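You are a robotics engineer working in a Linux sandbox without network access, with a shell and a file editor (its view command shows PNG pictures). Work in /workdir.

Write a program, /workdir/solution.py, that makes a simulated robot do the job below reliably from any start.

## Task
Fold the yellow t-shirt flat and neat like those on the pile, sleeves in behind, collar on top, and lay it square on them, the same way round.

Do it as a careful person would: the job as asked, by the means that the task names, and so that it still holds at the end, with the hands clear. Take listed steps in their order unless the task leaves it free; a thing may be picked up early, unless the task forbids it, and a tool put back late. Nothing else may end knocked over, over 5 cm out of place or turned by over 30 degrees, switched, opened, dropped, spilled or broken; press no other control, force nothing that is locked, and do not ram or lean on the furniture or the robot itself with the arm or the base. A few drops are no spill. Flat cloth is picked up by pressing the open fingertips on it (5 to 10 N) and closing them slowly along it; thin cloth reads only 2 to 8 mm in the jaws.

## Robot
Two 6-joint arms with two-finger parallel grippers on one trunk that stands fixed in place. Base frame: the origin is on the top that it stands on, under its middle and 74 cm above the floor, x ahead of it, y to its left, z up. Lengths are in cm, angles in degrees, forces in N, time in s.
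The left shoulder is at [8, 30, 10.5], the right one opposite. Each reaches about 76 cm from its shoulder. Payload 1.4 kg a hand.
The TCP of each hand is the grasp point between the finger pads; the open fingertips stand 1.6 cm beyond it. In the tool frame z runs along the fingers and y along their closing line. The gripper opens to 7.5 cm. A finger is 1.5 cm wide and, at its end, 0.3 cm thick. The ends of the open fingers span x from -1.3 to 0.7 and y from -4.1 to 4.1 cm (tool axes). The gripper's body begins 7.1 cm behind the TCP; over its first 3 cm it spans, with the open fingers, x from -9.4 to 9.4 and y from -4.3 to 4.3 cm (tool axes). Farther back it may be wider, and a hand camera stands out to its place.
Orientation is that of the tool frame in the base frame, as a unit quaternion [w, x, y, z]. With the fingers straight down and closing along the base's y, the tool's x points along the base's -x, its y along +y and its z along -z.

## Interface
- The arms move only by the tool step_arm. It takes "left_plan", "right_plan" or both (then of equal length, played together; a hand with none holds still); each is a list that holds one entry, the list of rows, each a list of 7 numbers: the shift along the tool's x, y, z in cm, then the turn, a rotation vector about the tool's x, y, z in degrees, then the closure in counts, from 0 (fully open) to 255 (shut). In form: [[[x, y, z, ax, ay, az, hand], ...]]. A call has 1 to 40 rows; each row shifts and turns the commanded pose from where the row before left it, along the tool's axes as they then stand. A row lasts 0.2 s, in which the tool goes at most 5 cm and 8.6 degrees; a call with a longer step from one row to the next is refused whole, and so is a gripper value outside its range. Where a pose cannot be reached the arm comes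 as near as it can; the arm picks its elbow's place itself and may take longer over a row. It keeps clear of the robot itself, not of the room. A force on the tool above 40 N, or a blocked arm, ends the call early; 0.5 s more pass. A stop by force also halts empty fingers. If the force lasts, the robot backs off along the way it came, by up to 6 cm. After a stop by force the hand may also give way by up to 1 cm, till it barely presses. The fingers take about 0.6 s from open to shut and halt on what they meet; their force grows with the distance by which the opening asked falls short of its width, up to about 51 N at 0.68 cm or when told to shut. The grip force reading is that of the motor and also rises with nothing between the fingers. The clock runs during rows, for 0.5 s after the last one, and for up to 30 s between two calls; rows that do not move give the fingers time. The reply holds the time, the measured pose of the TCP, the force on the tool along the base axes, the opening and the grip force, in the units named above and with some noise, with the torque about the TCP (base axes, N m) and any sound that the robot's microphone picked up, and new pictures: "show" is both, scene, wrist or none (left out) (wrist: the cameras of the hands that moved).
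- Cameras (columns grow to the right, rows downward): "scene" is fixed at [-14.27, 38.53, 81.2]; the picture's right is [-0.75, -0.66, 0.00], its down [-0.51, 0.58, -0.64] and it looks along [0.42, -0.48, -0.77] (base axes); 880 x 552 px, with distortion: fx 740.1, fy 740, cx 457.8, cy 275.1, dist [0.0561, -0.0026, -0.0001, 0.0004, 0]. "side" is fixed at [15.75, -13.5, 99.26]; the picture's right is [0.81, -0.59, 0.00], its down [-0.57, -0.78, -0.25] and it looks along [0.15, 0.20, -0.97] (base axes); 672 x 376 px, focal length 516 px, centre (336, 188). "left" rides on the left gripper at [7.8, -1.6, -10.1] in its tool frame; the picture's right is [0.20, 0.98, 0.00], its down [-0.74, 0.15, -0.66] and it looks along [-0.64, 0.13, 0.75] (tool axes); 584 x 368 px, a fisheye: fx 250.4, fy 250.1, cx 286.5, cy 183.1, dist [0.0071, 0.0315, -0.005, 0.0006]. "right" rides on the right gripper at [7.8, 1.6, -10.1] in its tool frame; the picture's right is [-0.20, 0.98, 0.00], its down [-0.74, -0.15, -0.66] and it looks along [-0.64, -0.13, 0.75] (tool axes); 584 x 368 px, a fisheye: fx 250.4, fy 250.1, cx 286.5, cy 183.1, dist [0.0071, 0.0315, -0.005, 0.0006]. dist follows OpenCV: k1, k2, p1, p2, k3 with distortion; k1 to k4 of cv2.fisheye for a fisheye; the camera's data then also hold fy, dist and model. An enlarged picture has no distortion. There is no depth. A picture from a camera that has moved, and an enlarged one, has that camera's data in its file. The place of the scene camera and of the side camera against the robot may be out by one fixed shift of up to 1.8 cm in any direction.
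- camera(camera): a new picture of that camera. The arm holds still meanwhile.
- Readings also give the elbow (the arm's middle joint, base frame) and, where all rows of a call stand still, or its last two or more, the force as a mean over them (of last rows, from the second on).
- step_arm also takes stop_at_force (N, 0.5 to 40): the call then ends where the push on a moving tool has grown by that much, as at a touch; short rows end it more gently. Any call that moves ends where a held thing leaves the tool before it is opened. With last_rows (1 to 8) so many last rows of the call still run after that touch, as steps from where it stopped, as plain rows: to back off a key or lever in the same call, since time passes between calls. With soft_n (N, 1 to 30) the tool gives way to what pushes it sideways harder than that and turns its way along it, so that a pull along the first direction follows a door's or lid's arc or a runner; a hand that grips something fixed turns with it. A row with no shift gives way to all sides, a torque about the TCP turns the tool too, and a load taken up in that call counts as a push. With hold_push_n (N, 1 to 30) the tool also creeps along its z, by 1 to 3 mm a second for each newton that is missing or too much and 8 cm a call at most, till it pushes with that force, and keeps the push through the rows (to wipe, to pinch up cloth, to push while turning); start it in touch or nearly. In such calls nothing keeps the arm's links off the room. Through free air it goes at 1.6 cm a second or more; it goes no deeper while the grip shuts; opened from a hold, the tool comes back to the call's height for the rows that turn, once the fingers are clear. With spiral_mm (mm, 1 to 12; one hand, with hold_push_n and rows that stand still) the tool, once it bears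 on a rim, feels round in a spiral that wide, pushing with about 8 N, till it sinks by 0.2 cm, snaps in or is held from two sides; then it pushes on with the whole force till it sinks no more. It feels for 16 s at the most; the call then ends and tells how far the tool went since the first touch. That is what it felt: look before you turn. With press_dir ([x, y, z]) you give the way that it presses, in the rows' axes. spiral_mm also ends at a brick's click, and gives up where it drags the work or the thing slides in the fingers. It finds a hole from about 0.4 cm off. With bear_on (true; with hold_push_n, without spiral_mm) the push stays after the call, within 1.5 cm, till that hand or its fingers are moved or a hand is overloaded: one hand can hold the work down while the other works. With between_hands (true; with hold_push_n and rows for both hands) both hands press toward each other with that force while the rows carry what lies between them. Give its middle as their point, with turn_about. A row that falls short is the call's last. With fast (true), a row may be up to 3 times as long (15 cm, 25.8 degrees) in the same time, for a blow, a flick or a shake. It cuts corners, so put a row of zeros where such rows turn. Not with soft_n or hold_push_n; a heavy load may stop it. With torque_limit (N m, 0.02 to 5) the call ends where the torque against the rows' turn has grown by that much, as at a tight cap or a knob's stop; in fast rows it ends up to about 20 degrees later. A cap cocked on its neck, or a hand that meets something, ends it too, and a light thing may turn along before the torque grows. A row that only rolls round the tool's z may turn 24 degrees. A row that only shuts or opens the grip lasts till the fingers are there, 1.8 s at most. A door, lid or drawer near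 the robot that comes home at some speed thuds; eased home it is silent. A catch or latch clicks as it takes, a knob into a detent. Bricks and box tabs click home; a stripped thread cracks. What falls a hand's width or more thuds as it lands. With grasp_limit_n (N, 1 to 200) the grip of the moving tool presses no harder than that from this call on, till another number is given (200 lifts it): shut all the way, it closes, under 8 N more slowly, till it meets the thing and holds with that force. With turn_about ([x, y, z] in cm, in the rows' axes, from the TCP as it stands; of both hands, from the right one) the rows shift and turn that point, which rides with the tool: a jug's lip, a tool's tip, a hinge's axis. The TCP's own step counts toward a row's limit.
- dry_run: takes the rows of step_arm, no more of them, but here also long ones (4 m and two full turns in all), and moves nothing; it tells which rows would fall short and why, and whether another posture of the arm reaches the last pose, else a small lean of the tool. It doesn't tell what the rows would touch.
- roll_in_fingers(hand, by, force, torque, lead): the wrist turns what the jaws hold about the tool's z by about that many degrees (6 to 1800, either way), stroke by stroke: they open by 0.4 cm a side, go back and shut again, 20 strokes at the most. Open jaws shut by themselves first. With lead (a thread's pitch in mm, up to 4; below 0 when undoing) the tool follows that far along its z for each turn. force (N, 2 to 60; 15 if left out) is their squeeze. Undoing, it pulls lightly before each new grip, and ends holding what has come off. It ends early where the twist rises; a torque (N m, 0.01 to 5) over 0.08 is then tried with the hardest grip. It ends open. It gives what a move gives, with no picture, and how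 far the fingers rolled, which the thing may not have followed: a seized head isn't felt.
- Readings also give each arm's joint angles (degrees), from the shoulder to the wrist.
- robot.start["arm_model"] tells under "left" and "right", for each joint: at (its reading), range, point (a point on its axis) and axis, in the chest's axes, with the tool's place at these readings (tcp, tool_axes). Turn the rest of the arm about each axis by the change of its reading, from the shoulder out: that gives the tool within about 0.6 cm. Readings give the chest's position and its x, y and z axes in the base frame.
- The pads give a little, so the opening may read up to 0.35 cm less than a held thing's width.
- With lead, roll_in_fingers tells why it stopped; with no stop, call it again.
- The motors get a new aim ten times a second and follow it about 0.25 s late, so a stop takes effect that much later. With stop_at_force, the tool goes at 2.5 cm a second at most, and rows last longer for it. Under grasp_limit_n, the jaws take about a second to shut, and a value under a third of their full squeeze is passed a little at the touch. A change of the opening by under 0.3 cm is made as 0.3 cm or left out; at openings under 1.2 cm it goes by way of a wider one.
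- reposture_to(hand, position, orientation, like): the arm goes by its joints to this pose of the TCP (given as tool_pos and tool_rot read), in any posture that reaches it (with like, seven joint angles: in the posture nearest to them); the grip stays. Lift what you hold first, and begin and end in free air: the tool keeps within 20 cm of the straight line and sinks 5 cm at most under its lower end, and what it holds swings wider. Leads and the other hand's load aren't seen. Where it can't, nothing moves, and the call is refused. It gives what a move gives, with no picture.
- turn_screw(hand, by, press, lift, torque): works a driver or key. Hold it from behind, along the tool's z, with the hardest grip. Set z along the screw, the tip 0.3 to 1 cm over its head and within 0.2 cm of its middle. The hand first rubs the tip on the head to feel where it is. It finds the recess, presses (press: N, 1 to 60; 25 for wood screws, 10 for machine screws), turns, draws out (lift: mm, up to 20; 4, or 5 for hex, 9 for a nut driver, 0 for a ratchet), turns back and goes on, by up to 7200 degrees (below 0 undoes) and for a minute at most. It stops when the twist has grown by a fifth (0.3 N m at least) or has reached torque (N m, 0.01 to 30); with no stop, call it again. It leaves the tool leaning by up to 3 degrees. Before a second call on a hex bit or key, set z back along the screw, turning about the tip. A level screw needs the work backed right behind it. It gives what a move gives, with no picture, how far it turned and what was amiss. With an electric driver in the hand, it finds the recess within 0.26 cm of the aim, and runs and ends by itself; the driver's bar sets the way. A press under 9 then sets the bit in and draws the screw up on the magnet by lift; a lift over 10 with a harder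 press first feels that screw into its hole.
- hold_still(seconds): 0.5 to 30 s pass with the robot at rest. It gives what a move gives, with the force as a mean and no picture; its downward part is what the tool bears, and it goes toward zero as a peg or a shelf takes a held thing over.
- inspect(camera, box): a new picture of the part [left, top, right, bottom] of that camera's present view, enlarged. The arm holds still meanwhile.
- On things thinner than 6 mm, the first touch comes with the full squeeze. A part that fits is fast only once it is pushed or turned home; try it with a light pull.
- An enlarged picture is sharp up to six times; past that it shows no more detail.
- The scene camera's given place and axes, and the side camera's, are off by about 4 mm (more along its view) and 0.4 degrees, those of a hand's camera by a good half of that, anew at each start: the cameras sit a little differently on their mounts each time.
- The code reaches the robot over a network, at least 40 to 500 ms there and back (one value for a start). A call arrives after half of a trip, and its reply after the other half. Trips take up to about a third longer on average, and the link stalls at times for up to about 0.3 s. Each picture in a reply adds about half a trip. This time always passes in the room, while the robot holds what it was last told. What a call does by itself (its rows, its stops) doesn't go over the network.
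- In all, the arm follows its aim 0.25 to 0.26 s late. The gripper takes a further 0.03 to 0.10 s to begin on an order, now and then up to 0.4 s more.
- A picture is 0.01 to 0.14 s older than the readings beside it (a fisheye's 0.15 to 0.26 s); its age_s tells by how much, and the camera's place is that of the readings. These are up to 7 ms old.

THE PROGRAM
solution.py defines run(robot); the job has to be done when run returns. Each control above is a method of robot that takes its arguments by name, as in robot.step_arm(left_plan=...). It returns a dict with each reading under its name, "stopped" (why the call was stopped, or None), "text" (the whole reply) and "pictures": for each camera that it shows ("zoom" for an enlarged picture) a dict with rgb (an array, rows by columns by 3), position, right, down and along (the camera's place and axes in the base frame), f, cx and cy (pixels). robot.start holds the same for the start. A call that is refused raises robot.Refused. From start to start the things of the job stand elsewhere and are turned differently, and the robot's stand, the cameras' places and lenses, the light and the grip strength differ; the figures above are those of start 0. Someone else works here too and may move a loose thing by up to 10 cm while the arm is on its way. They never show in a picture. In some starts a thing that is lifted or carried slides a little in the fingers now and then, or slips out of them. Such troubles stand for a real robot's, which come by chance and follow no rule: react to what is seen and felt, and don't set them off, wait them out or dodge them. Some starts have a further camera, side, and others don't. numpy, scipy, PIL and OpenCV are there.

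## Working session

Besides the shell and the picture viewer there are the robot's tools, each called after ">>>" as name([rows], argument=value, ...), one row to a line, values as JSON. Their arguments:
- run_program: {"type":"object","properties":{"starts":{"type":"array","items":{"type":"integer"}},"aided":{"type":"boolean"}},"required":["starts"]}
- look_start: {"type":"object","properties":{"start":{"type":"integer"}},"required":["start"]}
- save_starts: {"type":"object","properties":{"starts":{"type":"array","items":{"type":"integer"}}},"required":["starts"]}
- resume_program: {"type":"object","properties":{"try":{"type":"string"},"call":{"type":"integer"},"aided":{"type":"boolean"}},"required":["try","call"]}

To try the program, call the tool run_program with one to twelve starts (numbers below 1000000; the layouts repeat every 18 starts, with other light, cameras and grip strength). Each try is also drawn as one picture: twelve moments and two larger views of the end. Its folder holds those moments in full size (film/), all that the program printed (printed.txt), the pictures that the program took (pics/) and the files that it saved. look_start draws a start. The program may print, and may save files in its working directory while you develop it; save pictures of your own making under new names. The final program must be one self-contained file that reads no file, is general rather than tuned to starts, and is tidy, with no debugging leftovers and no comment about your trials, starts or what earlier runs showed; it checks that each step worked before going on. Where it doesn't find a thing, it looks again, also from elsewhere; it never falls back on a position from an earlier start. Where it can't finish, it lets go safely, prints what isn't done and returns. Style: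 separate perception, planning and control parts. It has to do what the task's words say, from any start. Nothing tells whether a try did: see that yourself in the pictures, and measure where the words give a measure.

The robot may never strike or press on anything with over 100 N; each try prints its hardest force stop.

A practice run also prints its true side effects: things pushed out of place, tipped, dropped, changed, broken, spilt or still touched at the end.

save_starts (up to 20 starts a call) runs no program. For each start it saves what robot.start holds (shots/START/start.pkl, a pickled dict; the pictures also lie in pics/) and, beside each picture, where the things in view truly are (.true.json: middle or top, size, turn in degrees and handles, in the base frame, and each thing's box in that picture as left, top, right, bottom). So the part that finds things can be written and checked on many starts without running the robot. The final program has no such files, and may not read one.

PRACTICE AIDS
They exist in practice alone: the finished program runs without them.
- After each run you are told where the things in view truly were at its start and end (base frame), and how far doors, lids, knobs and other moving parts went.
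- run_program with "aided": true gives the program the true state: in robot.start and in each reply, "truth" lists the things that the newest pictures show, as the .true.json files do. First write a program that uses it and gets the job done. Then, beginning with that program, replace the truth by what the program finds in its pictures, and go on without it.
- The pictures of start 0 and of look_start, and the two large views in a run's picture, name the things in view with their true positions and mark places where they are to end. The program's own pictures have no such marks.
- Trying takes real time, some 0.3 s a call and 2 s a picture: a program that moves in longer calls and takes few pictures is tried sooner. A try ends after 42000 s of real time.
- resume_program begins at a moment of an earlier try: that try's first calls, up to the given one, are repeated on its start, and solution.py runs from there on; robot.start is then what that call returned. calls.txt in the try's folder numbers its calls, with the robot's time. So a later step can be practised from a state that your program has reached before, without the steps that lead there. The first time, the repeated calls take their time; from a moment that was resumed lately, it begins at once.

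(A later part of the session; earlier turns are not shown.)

```bash
cd /workdir && sed -n 271,530p src/c_plan.py
```

```text
        merit += height
    elif len(points) and len(released) == 1:
        far = np.argmax(length(points - released[0]) + merit)
        near = np.argmax(length(points - points[far]) + merit)
        picks = [[far, near]] if length(points[far] - points[near]) > 38 else []
        merit += length(points - released[0])
    else:
        merit += 0.3 * np.minimum(points[:, 0], 24)
        depth += 1.0
    choices = [[edge_grasp(points[i], inward[i], depth) for i in pick] for pick in picks + list(np.argsort(-merit)[:, None])]
    cells = GRID[grown(outline.mask, -1.5) & site.free]
    if len(cells):
        choices.append([Grasp(cells[np.argmin(length(cells - site.centre))], 90.0, FULL_GAP)])
    return choices


def fold_line(side):
    """The shoulder end and the hem end of a side fold, in the pattern."""
    return np.array([[2.9, side * 10.2], [SHIRT_LENGTH, side * 10.4]])


def open_fold_line(outline, match, site):
    """Both ends of a side fold's line on the table, if the shirt lies open around them; else None."""
    best, line = 0.0, None
    for side in (1, -1):
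        landmarks = np.array([NECK, HEM]) * [1, side]
        shifts = [local_shift(outline, match, length(OPEN.points - mark) < 8, 1.6) for mark in landmarks]
        ends = match.place(fold_line(side) + shifts)
        gaps, nearest = cKDTree(outline.rim).query(ends)
        ends = outline.rim[nearest]
        fits = [match.fit[length(OPEN.points - mark) < 8].mean() for mark in landmarks]
        merit = min(fits) + match.fit[side * OPEN.points[:, 1] > FOLDED_WIDTH / 2].mean()
        if min(fits) > 0.45 and gaps.max() < 1.0 and merit > 1.2 and ends[:, 0].mean() > best and on_grid(site.free, ends).all():
            best, line = ends[:, 0].mean(), ends
    return line


def line_grasps(ends):
    """Pinches that gather the cloth into a ridge along the line between two rim points."""
    along = unit(ends[1] - ends[0])
    return [Grasp(end + way * 1.6 * along, angle_of(along) + 90, 4.2) for end, way in zip(ends, (1, -1))]


def side_grasps(outline, match, site, depth):
    """Choices of pinches at the top and the bottom of one side of a recognised shirt, best first."""
    places, inward = match.place(OPEN.points), -turned(OPEN.normals, match.angle)
    seam = OPEN.points[:, 0] < SHIRT_LENGTH - 0.1
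    lying = (ndimage.uniform_filter1d(match.fit, 3, mode="wrap") > 0.55) & seam & (abs(OPEN.points[:, 1]) > NECK[1])
    points, inward, local = places[lying], inward[lying], OPEN.points[lying]
    doubt = np.zeros(len(points))
    tips, tip_inward, _ = usable_corners(outline, site)
    if len(tips):
        gap, nearest = OPEN.tree.query(match.local(tips))
        points, inward = np.r_[points, tips], np.r_[inward, tip_inward]
        local, doubt = np.r_[local, OPEN.points[nearest]], np.r_[doubt, np.where(gap < 5, gap, np.inf)]
    doubt += np.where(on_grid(site.free, points + inward), 0.4 * np.maximum(24 - points[:, 0], 0), np.inf)
    choices = []
    for side in (1, -1) if len(points) else ():
        wanted = np.array([fold_line(side)[0], [SHIRT_LENGTH - 1.5, side * HEM[1]]])
        cost = length(local - wanted[:, None]) + doubt
        top, bottom = cost.argmin(1)
        if cost[0, top] < 23 and cost[1, bottom] < 14:
            choices.append((cost[0, top] + cost[1, bottom], [edge_grasp(points[i], inward[i], depth) for i in (top, bottom)]))
    return [grasps for _, grasps in sorted(choices, key=lambda choice: choice[0])]


def shoulder_grasps(outline, match, site, depth):
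    """Pinches on the rim nearest to where the far shoulder and hem corner belong, whether or not they lie flat."""
    free = np.flatnonzero(on_grid(site.free, outline.rim - outline.normals) & outline.sure)
    wanted = match.place(np.array([(6.0, 16.0), HEM]) * [1, far_side(match)])
    picks = free[length(outline.rim[free] - wanted[:, None]).argmin(1)] if len(free) else []
    return [[edge_grasp(outline.rim[i], -outline.normals[i], depth) for i in picks]] if len(picks) else []


def far_side(frame):
    """The sign of y, in a shirt's frame, on the side away from the robot."""
    return 1 if wrapped(frame.angle) < 0 else -1


def plan_fetch(postures, outline, pile):
    """A pinch on a shirt that lies on or beside the pile, or None."""
    depth, beside = depth_of(outline.mask), pile.outside(GRID)
    cost = np.where((depth > 1) & (abs(beside) > 2) & postures.site.table, 0.1 * length(GRID - postures.site.centre) - np.minimum(depth, 5), np.inf)
    while cost.min() < np.inf:
        cell = np.unravel_index(np.argmin(cost), cost.shape)
        point = at_height(GRID[cell], (PILE_HEIGHT + 0.5) * (beside[cell] < 0))
        options = [(hand, Aim(point, postures.facing(hand, point, pile.angle + quarter), gap=6.0)) for hand in HANDS for quarter in (0, 90, 180, 270)
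                   if (pile.outside(point[:2] + np.outer([3, -3], heading(pile.angle + quarter + 90))) * np.sign(beside[cell])).min() > 1]
        strains = [postures.strain(hand, [aim], exact=True) for hand, aim in options]
        if min(strains, default=np.inf) < np.inf:
            return dict([options[np.argmin(strains)]])
        cost[length(GRID - point[:2]) < 4] = np.inf
    return None


def plan_shove(postures, outline, frame, goal, z):
    """The hand, and its aims before and after, that slide the shirt from one frame toward another by pressing on it; or None.

    The fingers press where the friction under the shirt has its line of action, so that the cloth keeps its shape."""
    cells = GRID[::4, ::4][outline.mask[::4, ::4]]
    middle = cells.mean(0)
    turn = np.clip(wrapped(goal.angle - frame.angle), -90, 90)
    moved = Frame(goal.place(frame.local(middle)), turn)
    slip = unit(moved.place(cells - middle) - cells)
    pull, moment = slip.mean(0), (turned(cells - middle, 90) * slip).sum(1).mean()
    depth = depth_of(outline.mask)
    inner = GRID[depth > min(8.0, depth.max() - 0.5)]
    point = inner[np.argmin(length(inner - middle - turned(pull, -90) * moment / (pull @ pull + 0.1)))]
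    start, end = at_height(point, z), at_height(moved.place(point - middle), z)
    options = [(hand, Aim(start, yaw, gap=FULL_GAP), Aim(end, yaw + 1.08 * turn, gap=FULL_GAP))
               for hand in HANDS for yaw in postures.chains[hand].bearing(start) + np.arange(-105, 106, 15)]
    costs = [postures.strain(hand, aims, exact=True) + 0.3 * length(start[:2] - postures.chains[hand].foot)
             + 0.1 * abs(wrapped(aims[0].yaw - frame.angle, 180)) for hand, *aims in options]
    return options[np.argmin(costs)] if min(costs) < np.inf else None


@dataclass
class Flip:
    """How both hands take an edge of the shirt and lay it over.

    ends are the hands' last places in the shirt's frame, way is their direction on the table,
    and still marks the part of the rim that stays lying."""
    aims: dict
    ends: dict
    way: np.ndarray
    height: float
    slant: float
    still: np.ndarray = None

    def drag(self):
        """How far the inner fingers draw the shirt along as they close."""
        return -0.42 * np.mean([aim.gap for aim in self.aims.values()]) * self.way

    def course(self, postures, frame):
        """The cost and the stops of the hands' arcs over a shirt that lies in this frame."""
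        runs = {hand: frame.place(self.ends[hand]) - aim.pos[:2] for hand, aim in self.aims.items()}
        costs, stops = zip(*(postures.splayed({
            hand: Aim(at_height(aim.pos[:2] + share * runs[hand], self.height + rise * min(length(runs[hand]), 21.0)),
                      aim.yaw, tuple(aim.lean - share ** 3 * self.slant * self.way)) for hand, aim in self.aims.items()})
            for share, rise in ((0.25, 0.29), (0.57, 0.36), (0.83, 0.23), (1.0, 0.0))))
        return sum(costs), stops


def side_flip_grasps(outline, match):
    """Pinches across the far cuff and the far side seam, at the hem."""
    side = far_side(match)
    inward, local = -side * heading(match.angle + 90), match.local(outline.rim) * [1, side]
    facing = np.flatnonzero(outline.normals @ inward < -0.5)
    corner = local[np.argmax(local @ [0.6, 0.8])]
    picks = (facing[np.argmin(length(local[facing] - wanted))] for wanted in ((13.0, 23.0), corner - (2.0, 0.0)))
    return [edge_grasp(outline.rim[i], inward, depth) for i, depth in zip(picks, (3.5, 3.0))]


def plan_side_flip(postures, outline, match, near):
    """The flip of the far side, given how far the near fold lies from the middle line at collar and hem; or None."""
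    side, aims = far_side(match), postures.share(side_flip_grasps(outline, match))
    if aims is None:
        return None
    ends = {}
    for hand, aim in aims.items():
        x, y = match.local(aim.pos) * [1, side]
        fold = FOLDED_WIDTH - np.interp(x, (0, SHIRT_LENGTH), near) + 0.5 * (near[0] - FOLDED_WIDTH / 2)
        ends[hand] = x, side * (2 * fold - y + aim.gap / 2)
    return Flip(aims, ends, -side * heading(match.angle + 90), 1.8, 20.0, side * match.local(outline.rim)[:, 1] < 6)


def plan_hem_flip(postures, strip):
    """The flip of a strip's hem onto its shoulders, or None where the two arms have no room for it."""
    side, way, depth = far_side(strip), -heading(strip.angle), 3.2
    across = {hand: -SIDE[hand] * (strip.width / 2 - 2.6) for hand in HANDS}
    grasps = {hand: edge_grasp(strip.place([strip.length + strip.skew * y / strip.width, y]), way, depth) for hand, y in across.items()}
    cost, aims = postures.splayed({hand: Aim(at_height(grasp.point, 0.0), wrapped(strip.angle + side * 90), gap=grasp.gap)
                                   for hand, grasp in grasps.items()})
    flip = Flip(aims, {hand: (2 * PACKET_LENGTH - strip.length + depth + 1.8, y) for hand, y in across.items()}, way, 2.5, 0.0)
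    return flip if cost < 25 and flip.course(postures, Frame(strip.origin + flip.drag(), strip.angle))[0] < 90 else None


def place_for_hem_flip(postures, strip):
    """Where the strip has to lie for that flip, or None."""
    sign = -far_side(strip)
    for dx, dy, turn in sorted(itertools.product((0, -2, 2), (0, -2, 2, 4, 6, 8), (0, -6, 8)), key=lambda d: length(np.array(d) * [1, 1, 0.3])):
        goal = strip.moved([30 + dx, sign * (dy - 4)], sign * (110 + turn))
        if not postures.site.taken[goal.outside(GRID) < -1].any() and plan_hem_flip(postures, goal):
            return goal
    return None


def along_middle(postures, hand, quarter, slab, x, z, slant, gap=0.0):
    """An aim over a folded shirt's middle line, x from its collar end, that closes along that line and slants toward the collar."""
    return Aim(at_height(slab.place([x, 0]), z), postures.facing(hand, slab.middle(), slab.angle + quarter), tuple(-slant * heading(slab.angle)), gap)


@dataclass
class Scoop:
    """How a hand slides a finger under the packet's folded end, shuts on it and lifts it till it hangs."""
    outside: Aim
    inside: Aim
    shut: Aim
    lifting: list


def plan_scoop(postures, hand, quarter, packet):
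    """The scoop, or None where the hand cannot make it."""
    def aim(depth, z, slant=SCOOP_SLANT, gap=0.0):
        ahead, up = gap / 2 * heading(slant)
        return along_middle(postures, hand, quarter, packet, packet.length - depth - ahead, z + up, slant, gap)

    low = [aim(-3.0, 0.0, gap=FULL_GAP), aim(SCOOP_DEPTH, 0.0, gap=FULL_GAP), aim(SCOOP_DEPTH, 2.0)]
    lifting = [aim(SCOOP_DEPTH + 3, 9.0, SCOOP_SLANT / 2), aim(SCOOP_DEPTH + 8, packet.length - 4, 0.0), aim(packet.length - 5, packet.length + 6, 0.0)]
    fits = on_grid(postures.site.free, packet.place([packet.length + 4, 0]))
    return Scoop(*low, lifting) if fits and postures.strain(hand, low, exact=True) + postures.strain(hand, lifting) < 20 else None


def place_for_scoop(postures, hand, quarter, packet):
    """Where the packet has to lie for that scoop, or None."""
    for angle, x, y in itertools.product((115, 130, 100), (32, 29), (13, 9, 16)):
        goal = packet.moved([x, -SIDE[hand] * y], SIDE[hand] * angle)
        if plan_scoop(postures, hand, quarter, goal):
            return goal
    return None


@dataclass
class Laying:
    """How a hand lowers the hanging packet onto the pile, collar first, and draws off over the folded end."""
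    hand: str
    quarter: float
    cost: float
    above: Aim
    lowering: list
    leaving: list


def laying_by(postures, hand, quarter, packet, pile, beyond):
    def stop(x, up, slant, gap=0.0):
        changes = np.arange(-40, 41, 5)
        options = [along_middle(postures, hand, quarter, pile, x, PILE_HEIGHT + up, slant + change, gap) for change in changes]
        costs = postures.strains(hand, options, exact=up < 3) + 0.4 * abs(changes)
        return costs.min(), options[np.argmin(costs)]

    end, hang = (pile.length + packet.length) / 2 - 5.5 + beyond, packet.length - 4.0
    arc = [(end - hang * (1 - ahead), 1.5 + (hang - 1) * up, turn / 6) for turn in (0, 25, 50, 70, 90) for up, ahead in [heading(turn)]]
    costs, aims = zip(*(stop(*place) for place in [(end - hang - 1, hang + 5, 0), *arc,
                                                   (end + 4, 2.2, 15, 5.0), (end + 9, 3.0, 15, 5.0), (end + 9, 9.0, 0, 5.0)]))
    crowding = max(15.0 - length(aims[0].pos[:2] - postures.chains[hand].foot), 0)
    return Laying(hand, quarter, np.mean(costs) + 2 * beyond + 8 * crowding, aims[0], aims[1:-3], aims[-3:])


def plan_laying(postures, packet, pile):
    """The best laying, or None. Where the collar end of the pile is too near the arm, the packet is laid a little beyond it."""
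    hand = "left" if pile.middle()[1] > 0 else "right"
    plans = [laying_by(postures, hand, quarter, packet, pile, beyond) for quarter in (90, -90) for beyond in np.arange(0, 11, 1.5)]
    return min((plan for plan in plans if plan.cost < np.inf), key=lambda plan: plan.cost, default=None)
```

```bash
cd /workdir && cat src/d_control.py
```

```text
# ======================================================================================
# Control
# ======================================================================================

ROW_SECONDS = 0.2


class Interrupted(Exception):
    """A motion ended early or a grip failed; the step has to be planned anew."""


class FellShort(Interrupted):
    """An arm could not follow its rows all the way."""


class Unfinished(Exception):
    """The job cannot be finished."""


class Arms:
    """Turns legs into rows for step_arm and keeps track of what was commanded."""

    def __init__(self, robot):
        self.robot, self.reading = robot, robot.start
        chest = np.array(robot.start["chest position"])
        self.chains = {hand: Chain(hand, robot.start["arm_model"][hand], chest) for hand in HANDS}
        self.sent, self.aim = {}, {}
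        for hand in HANDS:
            self._adopt(hand, self.width(hand) if self.width(hand) > 2.5 else 0.0)

    def rot(self, hand):
        return matrix_of(self.reading[hand + "_tool_rot"])

    def tip(self, hand):
        return self.reading[hand + "_tool_pos"] + self.rot(hand) @ TIP_IN_TOOL

    def width(self, hand):
        return self.reading[hand + "_width"]

    def holds(self, hand):
        return self.aim[hand].gap == 0 and 0.08 < self.width(hand) < 3.5

    def balls(self):
        return np.concatenate([np.c_[chain.balls(self.tip(hand), self.rot(hand)), chain.radii]
                               for hand, chain in self.chains.items()])

    def _adopt(self, hand, gap):
        """Takes the measured pose as the commanded one, as the robot does after a stop."""
        rot = self.rot(hand)
        lean = unit(rot[:2, 2]) * np.degrees(np.arccos(np.clip(-rot[2, 2], -1, 1)))
        bearing = self.chains[hand].bearing(self.tip(hand))
        yaw = bearing + wrapped(angle_of((leaning(lean).T @ rot @ FINGERS_DOWN)[:2, 0]) - bearing)
        self.sent[hand] = np.array(self.reading[hand + "_tool_pos"]), rot
        self.aim[hand] = Aim(self.tip(hand), yaw, tuple(lean), gap)

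    def _between(self, hand, leg, shares):
        return between(self.chains[hand], self.aim[hand].vector(), leg.aims.get(hand, self.aim[hand]).vector(), shares, leg.swing)

    def _row(self, hand, aim, rot):
        pos, before = self.sent[hand]
        spin = Rotation.from_matrix(before.T @ rot).as_rotvec(degrees=True)
        spin *= min(1.0, 25.0 / max(length(spin), 1e-9))
        rot = before @ Rotation.from_rotvec(spin, degrees=True).as_matrix()
        self.sent[hand] = aim[:3] - rot @ TIP_IN_TOOL, rot
        shift = before.T @ (self.sent[hand][0] - pos)
        return [round(float(v), 4) for v in (*shift, *spin)] + [int(np.clip(round(255 * (1 - aim[6] / FULL_GAP)), 0, 255))]

    def _rows(self, leg, hands):
        probe = np.linspace(0, 1, 17)
        rows_needed = np.full(len(probe) - 1, leg.seconds / ROW_SECONDS / (len(probe) - 1))
        for hand in hands:
            aims = self._between(hand, leg, probe)
            rots = Rotation.from_matrix(orient(self.chains[hand], aims)[0])
            spin = np.degrees((rots[:-1].inv() * rots[1:]).magnitude()) / 20
            travel = length(np.diff(aims[:, :3], axis=0)) / (leg.speed * ROW_SECONDS)
            rows_needed = np.maximum(rows_needed, np.maximum(spin, travel))
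        total = np.r_[0, np.cumsum(rows_needed)]
        shares = np.interp(np.linspace(0, total[-1], int(np.ceil(total[-1] - 1e-6)) + 1)[1:], total, probe)
        rows = {}
        for hand in hands:
            aims = self._between(hand, leg, shares)
            rows[hand] = [self._row(hand, aim, rot) for aim, rot in zip(aims, orient(self.chains[hand], aims)[0])]
            self.aim[hand] = leg.aims.get(hand, self.aim[hand])
        return rows

    def move(self, *legs):
        hands = [hand for hand in HANDS if any(hand in leg.aims for leg in legs)]
        parts = [self._rows(leg, hands) for leg in legs]
        rows = {hand: [row for part in parts for row in part[hand]] for hand in hands}
        for first in range(0, len(rows[hands[0]]), 40):
            plans = {hand + "_plan": [rows[hand][first:first + 40]] for hand in hands}
            steps = np.array(list(plans.values()))
            fast = bool(length(steps[..., :3]).max() > 4.95 or length(steps[..., 3:6]).max() > 8.5)
            t0, s0 = time.time(), self.reading["time"]  # dev
            self.reading = self.robot.step_arm(fast=fast, **plans)
            log(f"t={self.reading['time']} rows {steps.shape[2]} sim {self.reading['time']-s0:.1f} real {time.time()-t0:.0f}", self.reading["stopped"] or "", *[l for l in self.reading["text"].split("\n") if not l.startswith(("left_", "right_", "chest", "time")) and "joints allow" not in l])  # dev
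            for h in hands: log("   ", h, "aim", self.aim[h].vector(), "err", self.tip(h) - self.aim[h].pos, "w", self.width(h), "F", self.reading[h + "_wrist_force"])  # dev
            log_truth(self.reading)  # dev
            if self.reading["stopped"] or "out of reach" in self.reading["text"]:
                for hand in hands:
                    self._adopt(hand, self.width(hand) if self.width(hand) > 2.5 else 0.0)
                raise Interrupted(self.reading["stopped"]) if self.reading["stopped"] else FellShort("a pose was out of reach")


class Eyes:
    """The fixed cameras, the steepest first."""

    def __init__(self, robot, arms):
        self.robot, self.arms = robot, arms
        views = {name: View(picture) for name, picture in robot.start["pictures"].items() if name not in HANDS}
        self.shifts = {name: camera_shift(views[name]) for name in sorted(views, key=lambda name: views[name].axes[2, 2])}
        self.first = PlanView([View(robot.start["pictures"][name], shift) for name, shift in self.shifts.items()], arms.balls(), 0.0)

    def view(self, camera):
        reply = self.robot.camera(camera=camera)
        log_truth(reply); log_picture(camera, reply)  # dev
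        return View(reply["pictures"][camera], self.shifts.get(camera, 0.0))

    def plan(self, z=0.4):
        return PlanView([self.view(camera) for camera in self.shifts], self.arms.balls(), z)


class Job:
    def __init__(self, robot):
        self.arms = Arms(robot)
        self.eyes = Eyes(robot, self.arms)
        self.rng = np.random.default_rng(0)
        self.released, self.misses = [], 0
        self.edges = self.site = self.sighting = self.pile = None
        self.postures = Postures(self.arms.chains, Site(find_table(self.eyes.first)))

    def travel(self, aims, before=(), after=()):
        """Takes the hands through free air to the aims, with other legs before and after; tries again where they fall short."""
        for attempt in range(3):
            starts = dict(self.arms.aim)
            for leg in before:
                starts.update(leg.aims)
            try:
                return self.arms.move(*before, *self.postures.route(starts, aims), *after)
            except FellShort:
                before = ()
        raise Interrupted("a hand does not get where it should")

    def rest(self, hands=HANDS, before=()):
        self.travel({hand: Aim(np.array([31.0, SIDE[hand] * 42.0, 14.0]), SIDE[hand] * -10.0, gap=4.5) for hand in hands}, before)

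    def look_down(self, place, z, along=None, height=15.0):
        """The plan view at height z from the nearer hand's camera over a place, with the picture's long side along this direction."""
        hand = "left" if place[1] > 0 else "right"
        bearing = self.arms.chains[hand].bearing(place)
        yaw = bearing + (90 if along is None else wrapped(along - bearing))
        aims = self.postures.near({hand: Aim(at_height(place - 3 * heading(yaw), z + height), yaw, tuple(-15 * heading(yaw)), FULL_GAP)})
        self.travel(aims, after=[Leg(aims)])
        return PlanView([self.eyes.view(hand)], [], z)

    def locate_pile(self, guess, quarter=90):
        """Finds the pile with a hand's camera, starting from a rough placing of it, if there is one."""
        sweep = [self.arms.chains[hand].foot + 28 * heading(SIDE[hand] * bearing) for bearing in (65, 20, 105, -25) for hand in HANDS]
        tries = 0
        while guess or sweep:
            place = guess.place(FOLDED.middle) if guess else sweep.pop(0)
            aligned = guess and guess.fit.mean() > 0.55
            plan = self.look_down(place, PILE_RIM_HEIGHT, guess.angle + quarter if aligned else None, 11.0 if aligned else 16.0)
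            found = find_pile(plan)
            if found: keep_pile(plan, found)  # dev
            if found and found.fit.mean() > 0.6 and length(found.place(FOLDED.middle) - place) < 5:
                return found
            guess, tries = (found, tries + 1) if tries < 3 else (None, 0)
        raise Unfinished("the pile was not found")

    def survey(self):
        self.rest()
        views = [self.eyes.view(camera) for camera in self.eyes.shifts]
        self.edges = find_table(PlanView(views, self.arms.balls(), 0.0))
        plan = PlanView(views, self.arms.balls(), PILE_RIM_HEIGHT)
        if not find_pile(plan):
            plan = PlanView([self.eyes.view(hand) for hand in HANDS], [], PILE_RIM_HEIGHT)
        self.note_pile(self.locate_pile(find_pile(plan)))
        self.rest()
        log("site", self.site.front, self.site.lane, self.pile)  # dev

    def note_pile(self, match):
        self.sighting, self.pile = match, Slab(match.origin, match.angle)
        self.site = Site(self.edges, self.pile)
        self.postures = Postures(self.arms.chains, self.site)

    def check_grip(self, hands):
        if not all(self.arms.holds(hand) for hand in hands):
            raise Interrupted("a hand holds no cloth")

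    def approach(self, aims, clear):
        """Brings the open hands just above the aims."""
        high = {hand: aim.raised(clear) for hand, aim in aims.items()}
        self.travel(self.postures.splayed(high)[1] if len(high) == 2 else high,
                    after=[Leg({hand: aim.raised(2.5) for hand, aim in aims.items()}, 25)])

    def pressed(self, aims, **changes):
        """Aims so far under the surface that the soft arms press on it with a few newtons."""
        reach = {hand: length(aim.pos[:2] - self.arms.chains[hand].foot) for hand, aim in aims.items()}
        return {hand: aim.raised(-min(0.35 + (reach[hand] / 35) ** 2, 2.0), **changes) for hand, aim in aims.items()}

    def pinch(self, aims, clear=7.0):
        """Presses the open fingertips on the cloth, closes them along it and lifts it a little."""
        self.approach(aims, clear)
        shut = self.pressed(aims, gap=0.0)
        self.arms.move(Leg(self.pressed(aims), seconds=0.4), Leg(self.pressed(aims)), Leg(shut), Leg(shut),
                       Leg({hand: aim.raised(3.0, gap=0.0) for hand, aim in aims.items()}, seconds=0.4))
        self.check_grip(aims)

    def let_go(self, hands, drift=(0.0, 0.0)):
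        """Opens the hands, drifting off the cloth, and takes them out of view."""
        drift = at_height(drift, 0.6)
        self.released = [self.arms.aim[hand].pos[:2] for hand in hands]

        def shifted(by):
            return {hand: self.arms.aim[hand].to(self.arms.aim[hand].pos + by, gap=3.5) for hand in hands}

        self.rest(hands, [Leg(shifted(drift), seconds=0.4), Leg(shifted(2 * drift + UP)), Leg(shifted(2 * drift + 6 * UP), 30)])

    def drag_out(self, aims):
        """Lets the shirt hang from one hand and lays it down at full length."""
        self.pinch(aims, 12.0)
        (hand,) = aims
        side, chain = SIDE[hand], self.arms.chains[hand]

        def at(y, z):
            place = np.array([self.site.centre[0] - 3, y, z])
            return {hand: Aim(place, chain.bearing(place))}

        start, end = np.clip([-side * 19, side * 23], self.site.lane[0] + 2, self.site.lane[1] - 2)
        self.arms.move(Leg(at(0.5 * aims[hand].pos[1], 35)), Leg(at(start, 57)), Leg(at(start, 50)), Leg(at(start, 57)),
                       Leg(at(end - side * 8, 18), 35), Leg(at(end, 3), 35))
        self.check_grip(aims)
        self.let_go(aims)

    def abreast(self, x, z, lead=0.0):
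        """Both hands at this x and z, holding the stretched line across the table; with lead the left one is so much ahead."""
        middle, offset = np.array([x, self.site.middle(self.span + 3), z]), np.array([lead, self.span, 0]) / 2
        return self.postures.near({hand: Aim(middle + SIDE[hand] * offset, self.yaws[hand]) for hand in HANDS})

    def stretch(self, aims, x, z, taut):
        """Takes the shirt in both hands, lifts it and, unless it lay taut between them, moves them apart until it pulls."""
        self.pinch(aims)
        line = aims["left"].pos - aims["right"].pos
        self.yaws = {hand: aim.yaw + wrapped(90 - angle_of(line)) for hand, aim in aims.items()}
        legs = [Leg(self.postures.near({hand: aim.to(aim.pos + 12 * UP - SIDE[hand] * unit(line), gap=0.0) for hand, aim in aims.items()}))]
        self.span = length(line) - 2
        legs.append(Leg(self.abreast(x, z)))
        while True:
            self.span += 5
            self.arms.move(*legs, Leg(self.abreast(x, z)))
            self.check_grip(HANDS)
            reached, legs = self.arms.tip("left")[1] - self.arms.tip("right")[1], []
            if self.span - reached > 3 or self.span > 54:
                self.span = reached - 0.3 * (self.span - reached)
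                break
            if taut:
                break

    def spread(self, aims, taut=False):
        self.stretch(aims, 33.0, 41.0, taut)
        far = self.site.far
        shake = [Leg(self.abreast(33, 33)), Leg(self.abreast(33, 42))]
        self.arms.move(*shake, *shake, Leg(self.abreast(far + 1, 40), 35), Leg(self.abreast(far - 9, 20), 30),
                       Leg(self.abreast(far - 24, 5), 30), Leg(self.abreast(far - 29, 1.5), 25))
        self.check_grip(HANDS)
        self.let_go(HANDS)

    def fold_sides(self, aims, direction):
        """Folds both sides under, by laying the hanging shirt down toward the robot and doubling back."""
        self.stretch(aims, 35.0, 41.0, True)
        at, lead = self.abreast, -2.0 * np.sign(direction)
        shake = [Leg(at(35, 34)), Leg(at(35, 41))]
        self.arms.move(*shake, *shake, Leg(at(42, 38), 25), Leg(at(24, 21), 22), Leg(at(20, 16), 15), Leg(at(20, 16)),
                       Leg(at(28, 12.5), 15), Leg(at(34, 5.5, lead / 2), 15), Leg(at(38.6, 1.5, lead), 12))
        self.check_grip(HANDS)
        self.let_go(HANDS, (1.0, 0.0))

    def fold_in_half(self, strip):
        """Lifts the strip by its middle line and lays it down with the collar half on top. Returns the packet's direction."""
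        plan = plan_halving(self.postures, self.site, strip, self.pile)
        if plan is None:
            raise Interrupted("the strip's middle is out of reach")
        aims, path = plan
        log("halving", [(*np.rint((p["left"].pos + p["right"].pos) / 2).astype(int).tolist(), *(int(length(np.array(a.lean))) for a in p.values())) for p in [aims] + path])  # dev
        self.pinch(aims)
        self.arms.move(*(Leg(stop, 20) for stop in path))
        self.check_grip(HANDS)
        ahead = unit((path[-1]["left"].pos - path[-2]["left"].pos)[:2])
        self.let_go(HANDS, 2.0 * ahead)
        return angle_of(ahead)

    def transfer(self, packet):
        """Carries the packet by its collar end, and lays it on the pile, folded end first."""
        plan = plan_transfer(self.postures, packet, self.pile)
        if plan:
            self.note_pile(self.locate_pile(self.sighting, plan.quarter))
            plan = plan_transfer(self.postures, packet, self.pile)
        if plan is None:
            raise Interrupted("the folded shirt cannot be carried from where it lies")
        hand = plan.hand
        log("transfer", hand, plan.quarter, plan.cost)  # dev
        opened, shut = ({hand: aim} for aim in plan.taking)
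        self.approach({hand: opened[hand].raised(2.0)}, 7.0)
        keep_hand(self, hand, packet, 1.6, "hover")  # dev
        self.arms.move(Leg(self.pressed(opened), seconds=0.6), Leg(self.pressed(opened)), Leg(self.pressed(shut), seconds=0.8),
                       Leg(self.pressed(shut)), Leg({hand: shut[hand].raised(2.5)}, seconds=0.4))
        self.eyes.view(hand)  # dev
        self.check_grip([hand])
        route = self.postures.route({**self.arms.aim, hand: plan.lifting[-1]}, {hand: plan.laying[0]})
        self.arms.move(*(Leg({hand: aim}, 14) for aim in plan.lifting), *(replace(leg, speed=20, seconds=1.8) for leg in route))
        self.eyes.view(hand)  # dev
        self.check_grip([hand])
        self.arms.move(*(Leg({hand: aim}, 12) for aim in plan.laying[1:]))
        self.eyes.view(hand)  # dev
        self.check_grip([hand])
        self.arms.move(*(Leg({hand: aim}, seconds=0.6) for aim in plan.leaving))
        after_laying(self, plan, packet)  # dev

    def put_down(self):
        """After a mishap: lays whatever is held in the middle of the table and clears the hands."""
        for _ in range(3):
            try:
                held = [hand for hand in HANDS if self.arms.holds(hand) and self.arms.tip(hand)[2] > 7]
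                idle = [hand for hand in HANDS if hand not in held]
                if idle:
                    self.let_go(idle)
                if held:
                    aims = {hand: Aim(at_height(self.site.centre + [-2, SIDE[hand] * 14], 4.0), SIDE[hand] * -20.0) for hand in held}
                    self.arms.move(Leg(aims, 30))
                    self.let_go(held)
                return bool(held)
            except Interrupted:
                continue

    def open_up(self, plan, outline):
        """One step toward a shirt that lies open; once it does, folds its sides and returns the strip's direction."""
        matches = match_pattern(OPEN, outline)
        match, depth = matches[0], min(3.0 + self.misses, 5.0)
        known = match.score > 28 and match.score > max([m.score for m in matches[1:]], default=0) + 2.5
        line = open_fold_line(outline, match, self.site) if known else None
        aims = line is not None and self.postures.share(line_grasps(line))
        note = f"{[round(float(m.score)) for m in matches[:3]]} A{area_of(outline.mask):.0f} P{area_of(outline.printed):.0f} t{self.arms.reading['time']:.0f}"  # dev
        if aims:
            keep(plan, outline, match, line_grasps(line), "fold " + note)  # dev
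            across = (aims["left"].pos - aims["right"].pos)[:2]
            flap_ahead = (line[0] - match.place(OPEN.middle)) @ turned(across, -90) > 0
            if flap_ahead and area_of(outline.printed & (length(match.local(GRID) - PRINT) < 9)) > 2.5:
                direction = 90.0 * np.sign(across @ heading(match.angle))
                self.fold_sides(aims, direction)
                return direction
            if self.arms.reading["time"] > CAP + 10: raise Enough  # dev
            return self.spread(aims, taut=True)
        choices = side_grasps(outline, match, self.site, depth) if known else []
        for grasps in choices + corner_grasps(outline, self.site, self.released, depth, self.rng):
            aims = self.postures.share(grasps)
            if aims:
                keep(plan, outline, match, grasps, ("side " if any(grasps is c for c in choices) else "corner ") + note)  # dev
                if self.arms.reading["time"] > CAP: raise Enough  # dev
                return self.spread(aims) if len(aims) == 2 else self.drag_out(aims)

    def work(self):
        self.survey()
        stage, direction = "loose", None
        for step in range(20):
            plan = self.eyes.plan({"loose": 0.4, "strip": 1.0, "packet": 1.6}[stage])
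            outline = find_shirt(plan, self.site.table)
            if outline is None:
                return
            released = self.released
            try:
                if stage == "loose":
                    direction = self.open_up(plan, outline)
                    stage = "loose" if direction is None else "strip"
                else:
                    slab = fit_slab(outline, direction)
                    keep(plan, outline, slab=slab, text=stage)  # dev
                    if slab.fill < 0.78 or slab.overhang > 3.5 or abs(slab.width - FOLDED_WIDTH) > 5 or self.misses > 2:
                        stage = "loose"
                    elif stage == "strip":
                        stage, direction = "packet", self.fold_in_half(slab)
                    else:
                        return self.transfer(slab)
                self.misses = 0
            except Interrupted as trouble:
                log("TROUBLE", trouble)  # dev
                self.misses += 1
                if not self.put_down():
                    self.released = released


def run(robot):
    cv2.setNumThreads(1)
    log_truth(robot.start)  # dev
    try: Job(robot).work()  # dev
    except Enough: pass  # dev
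```

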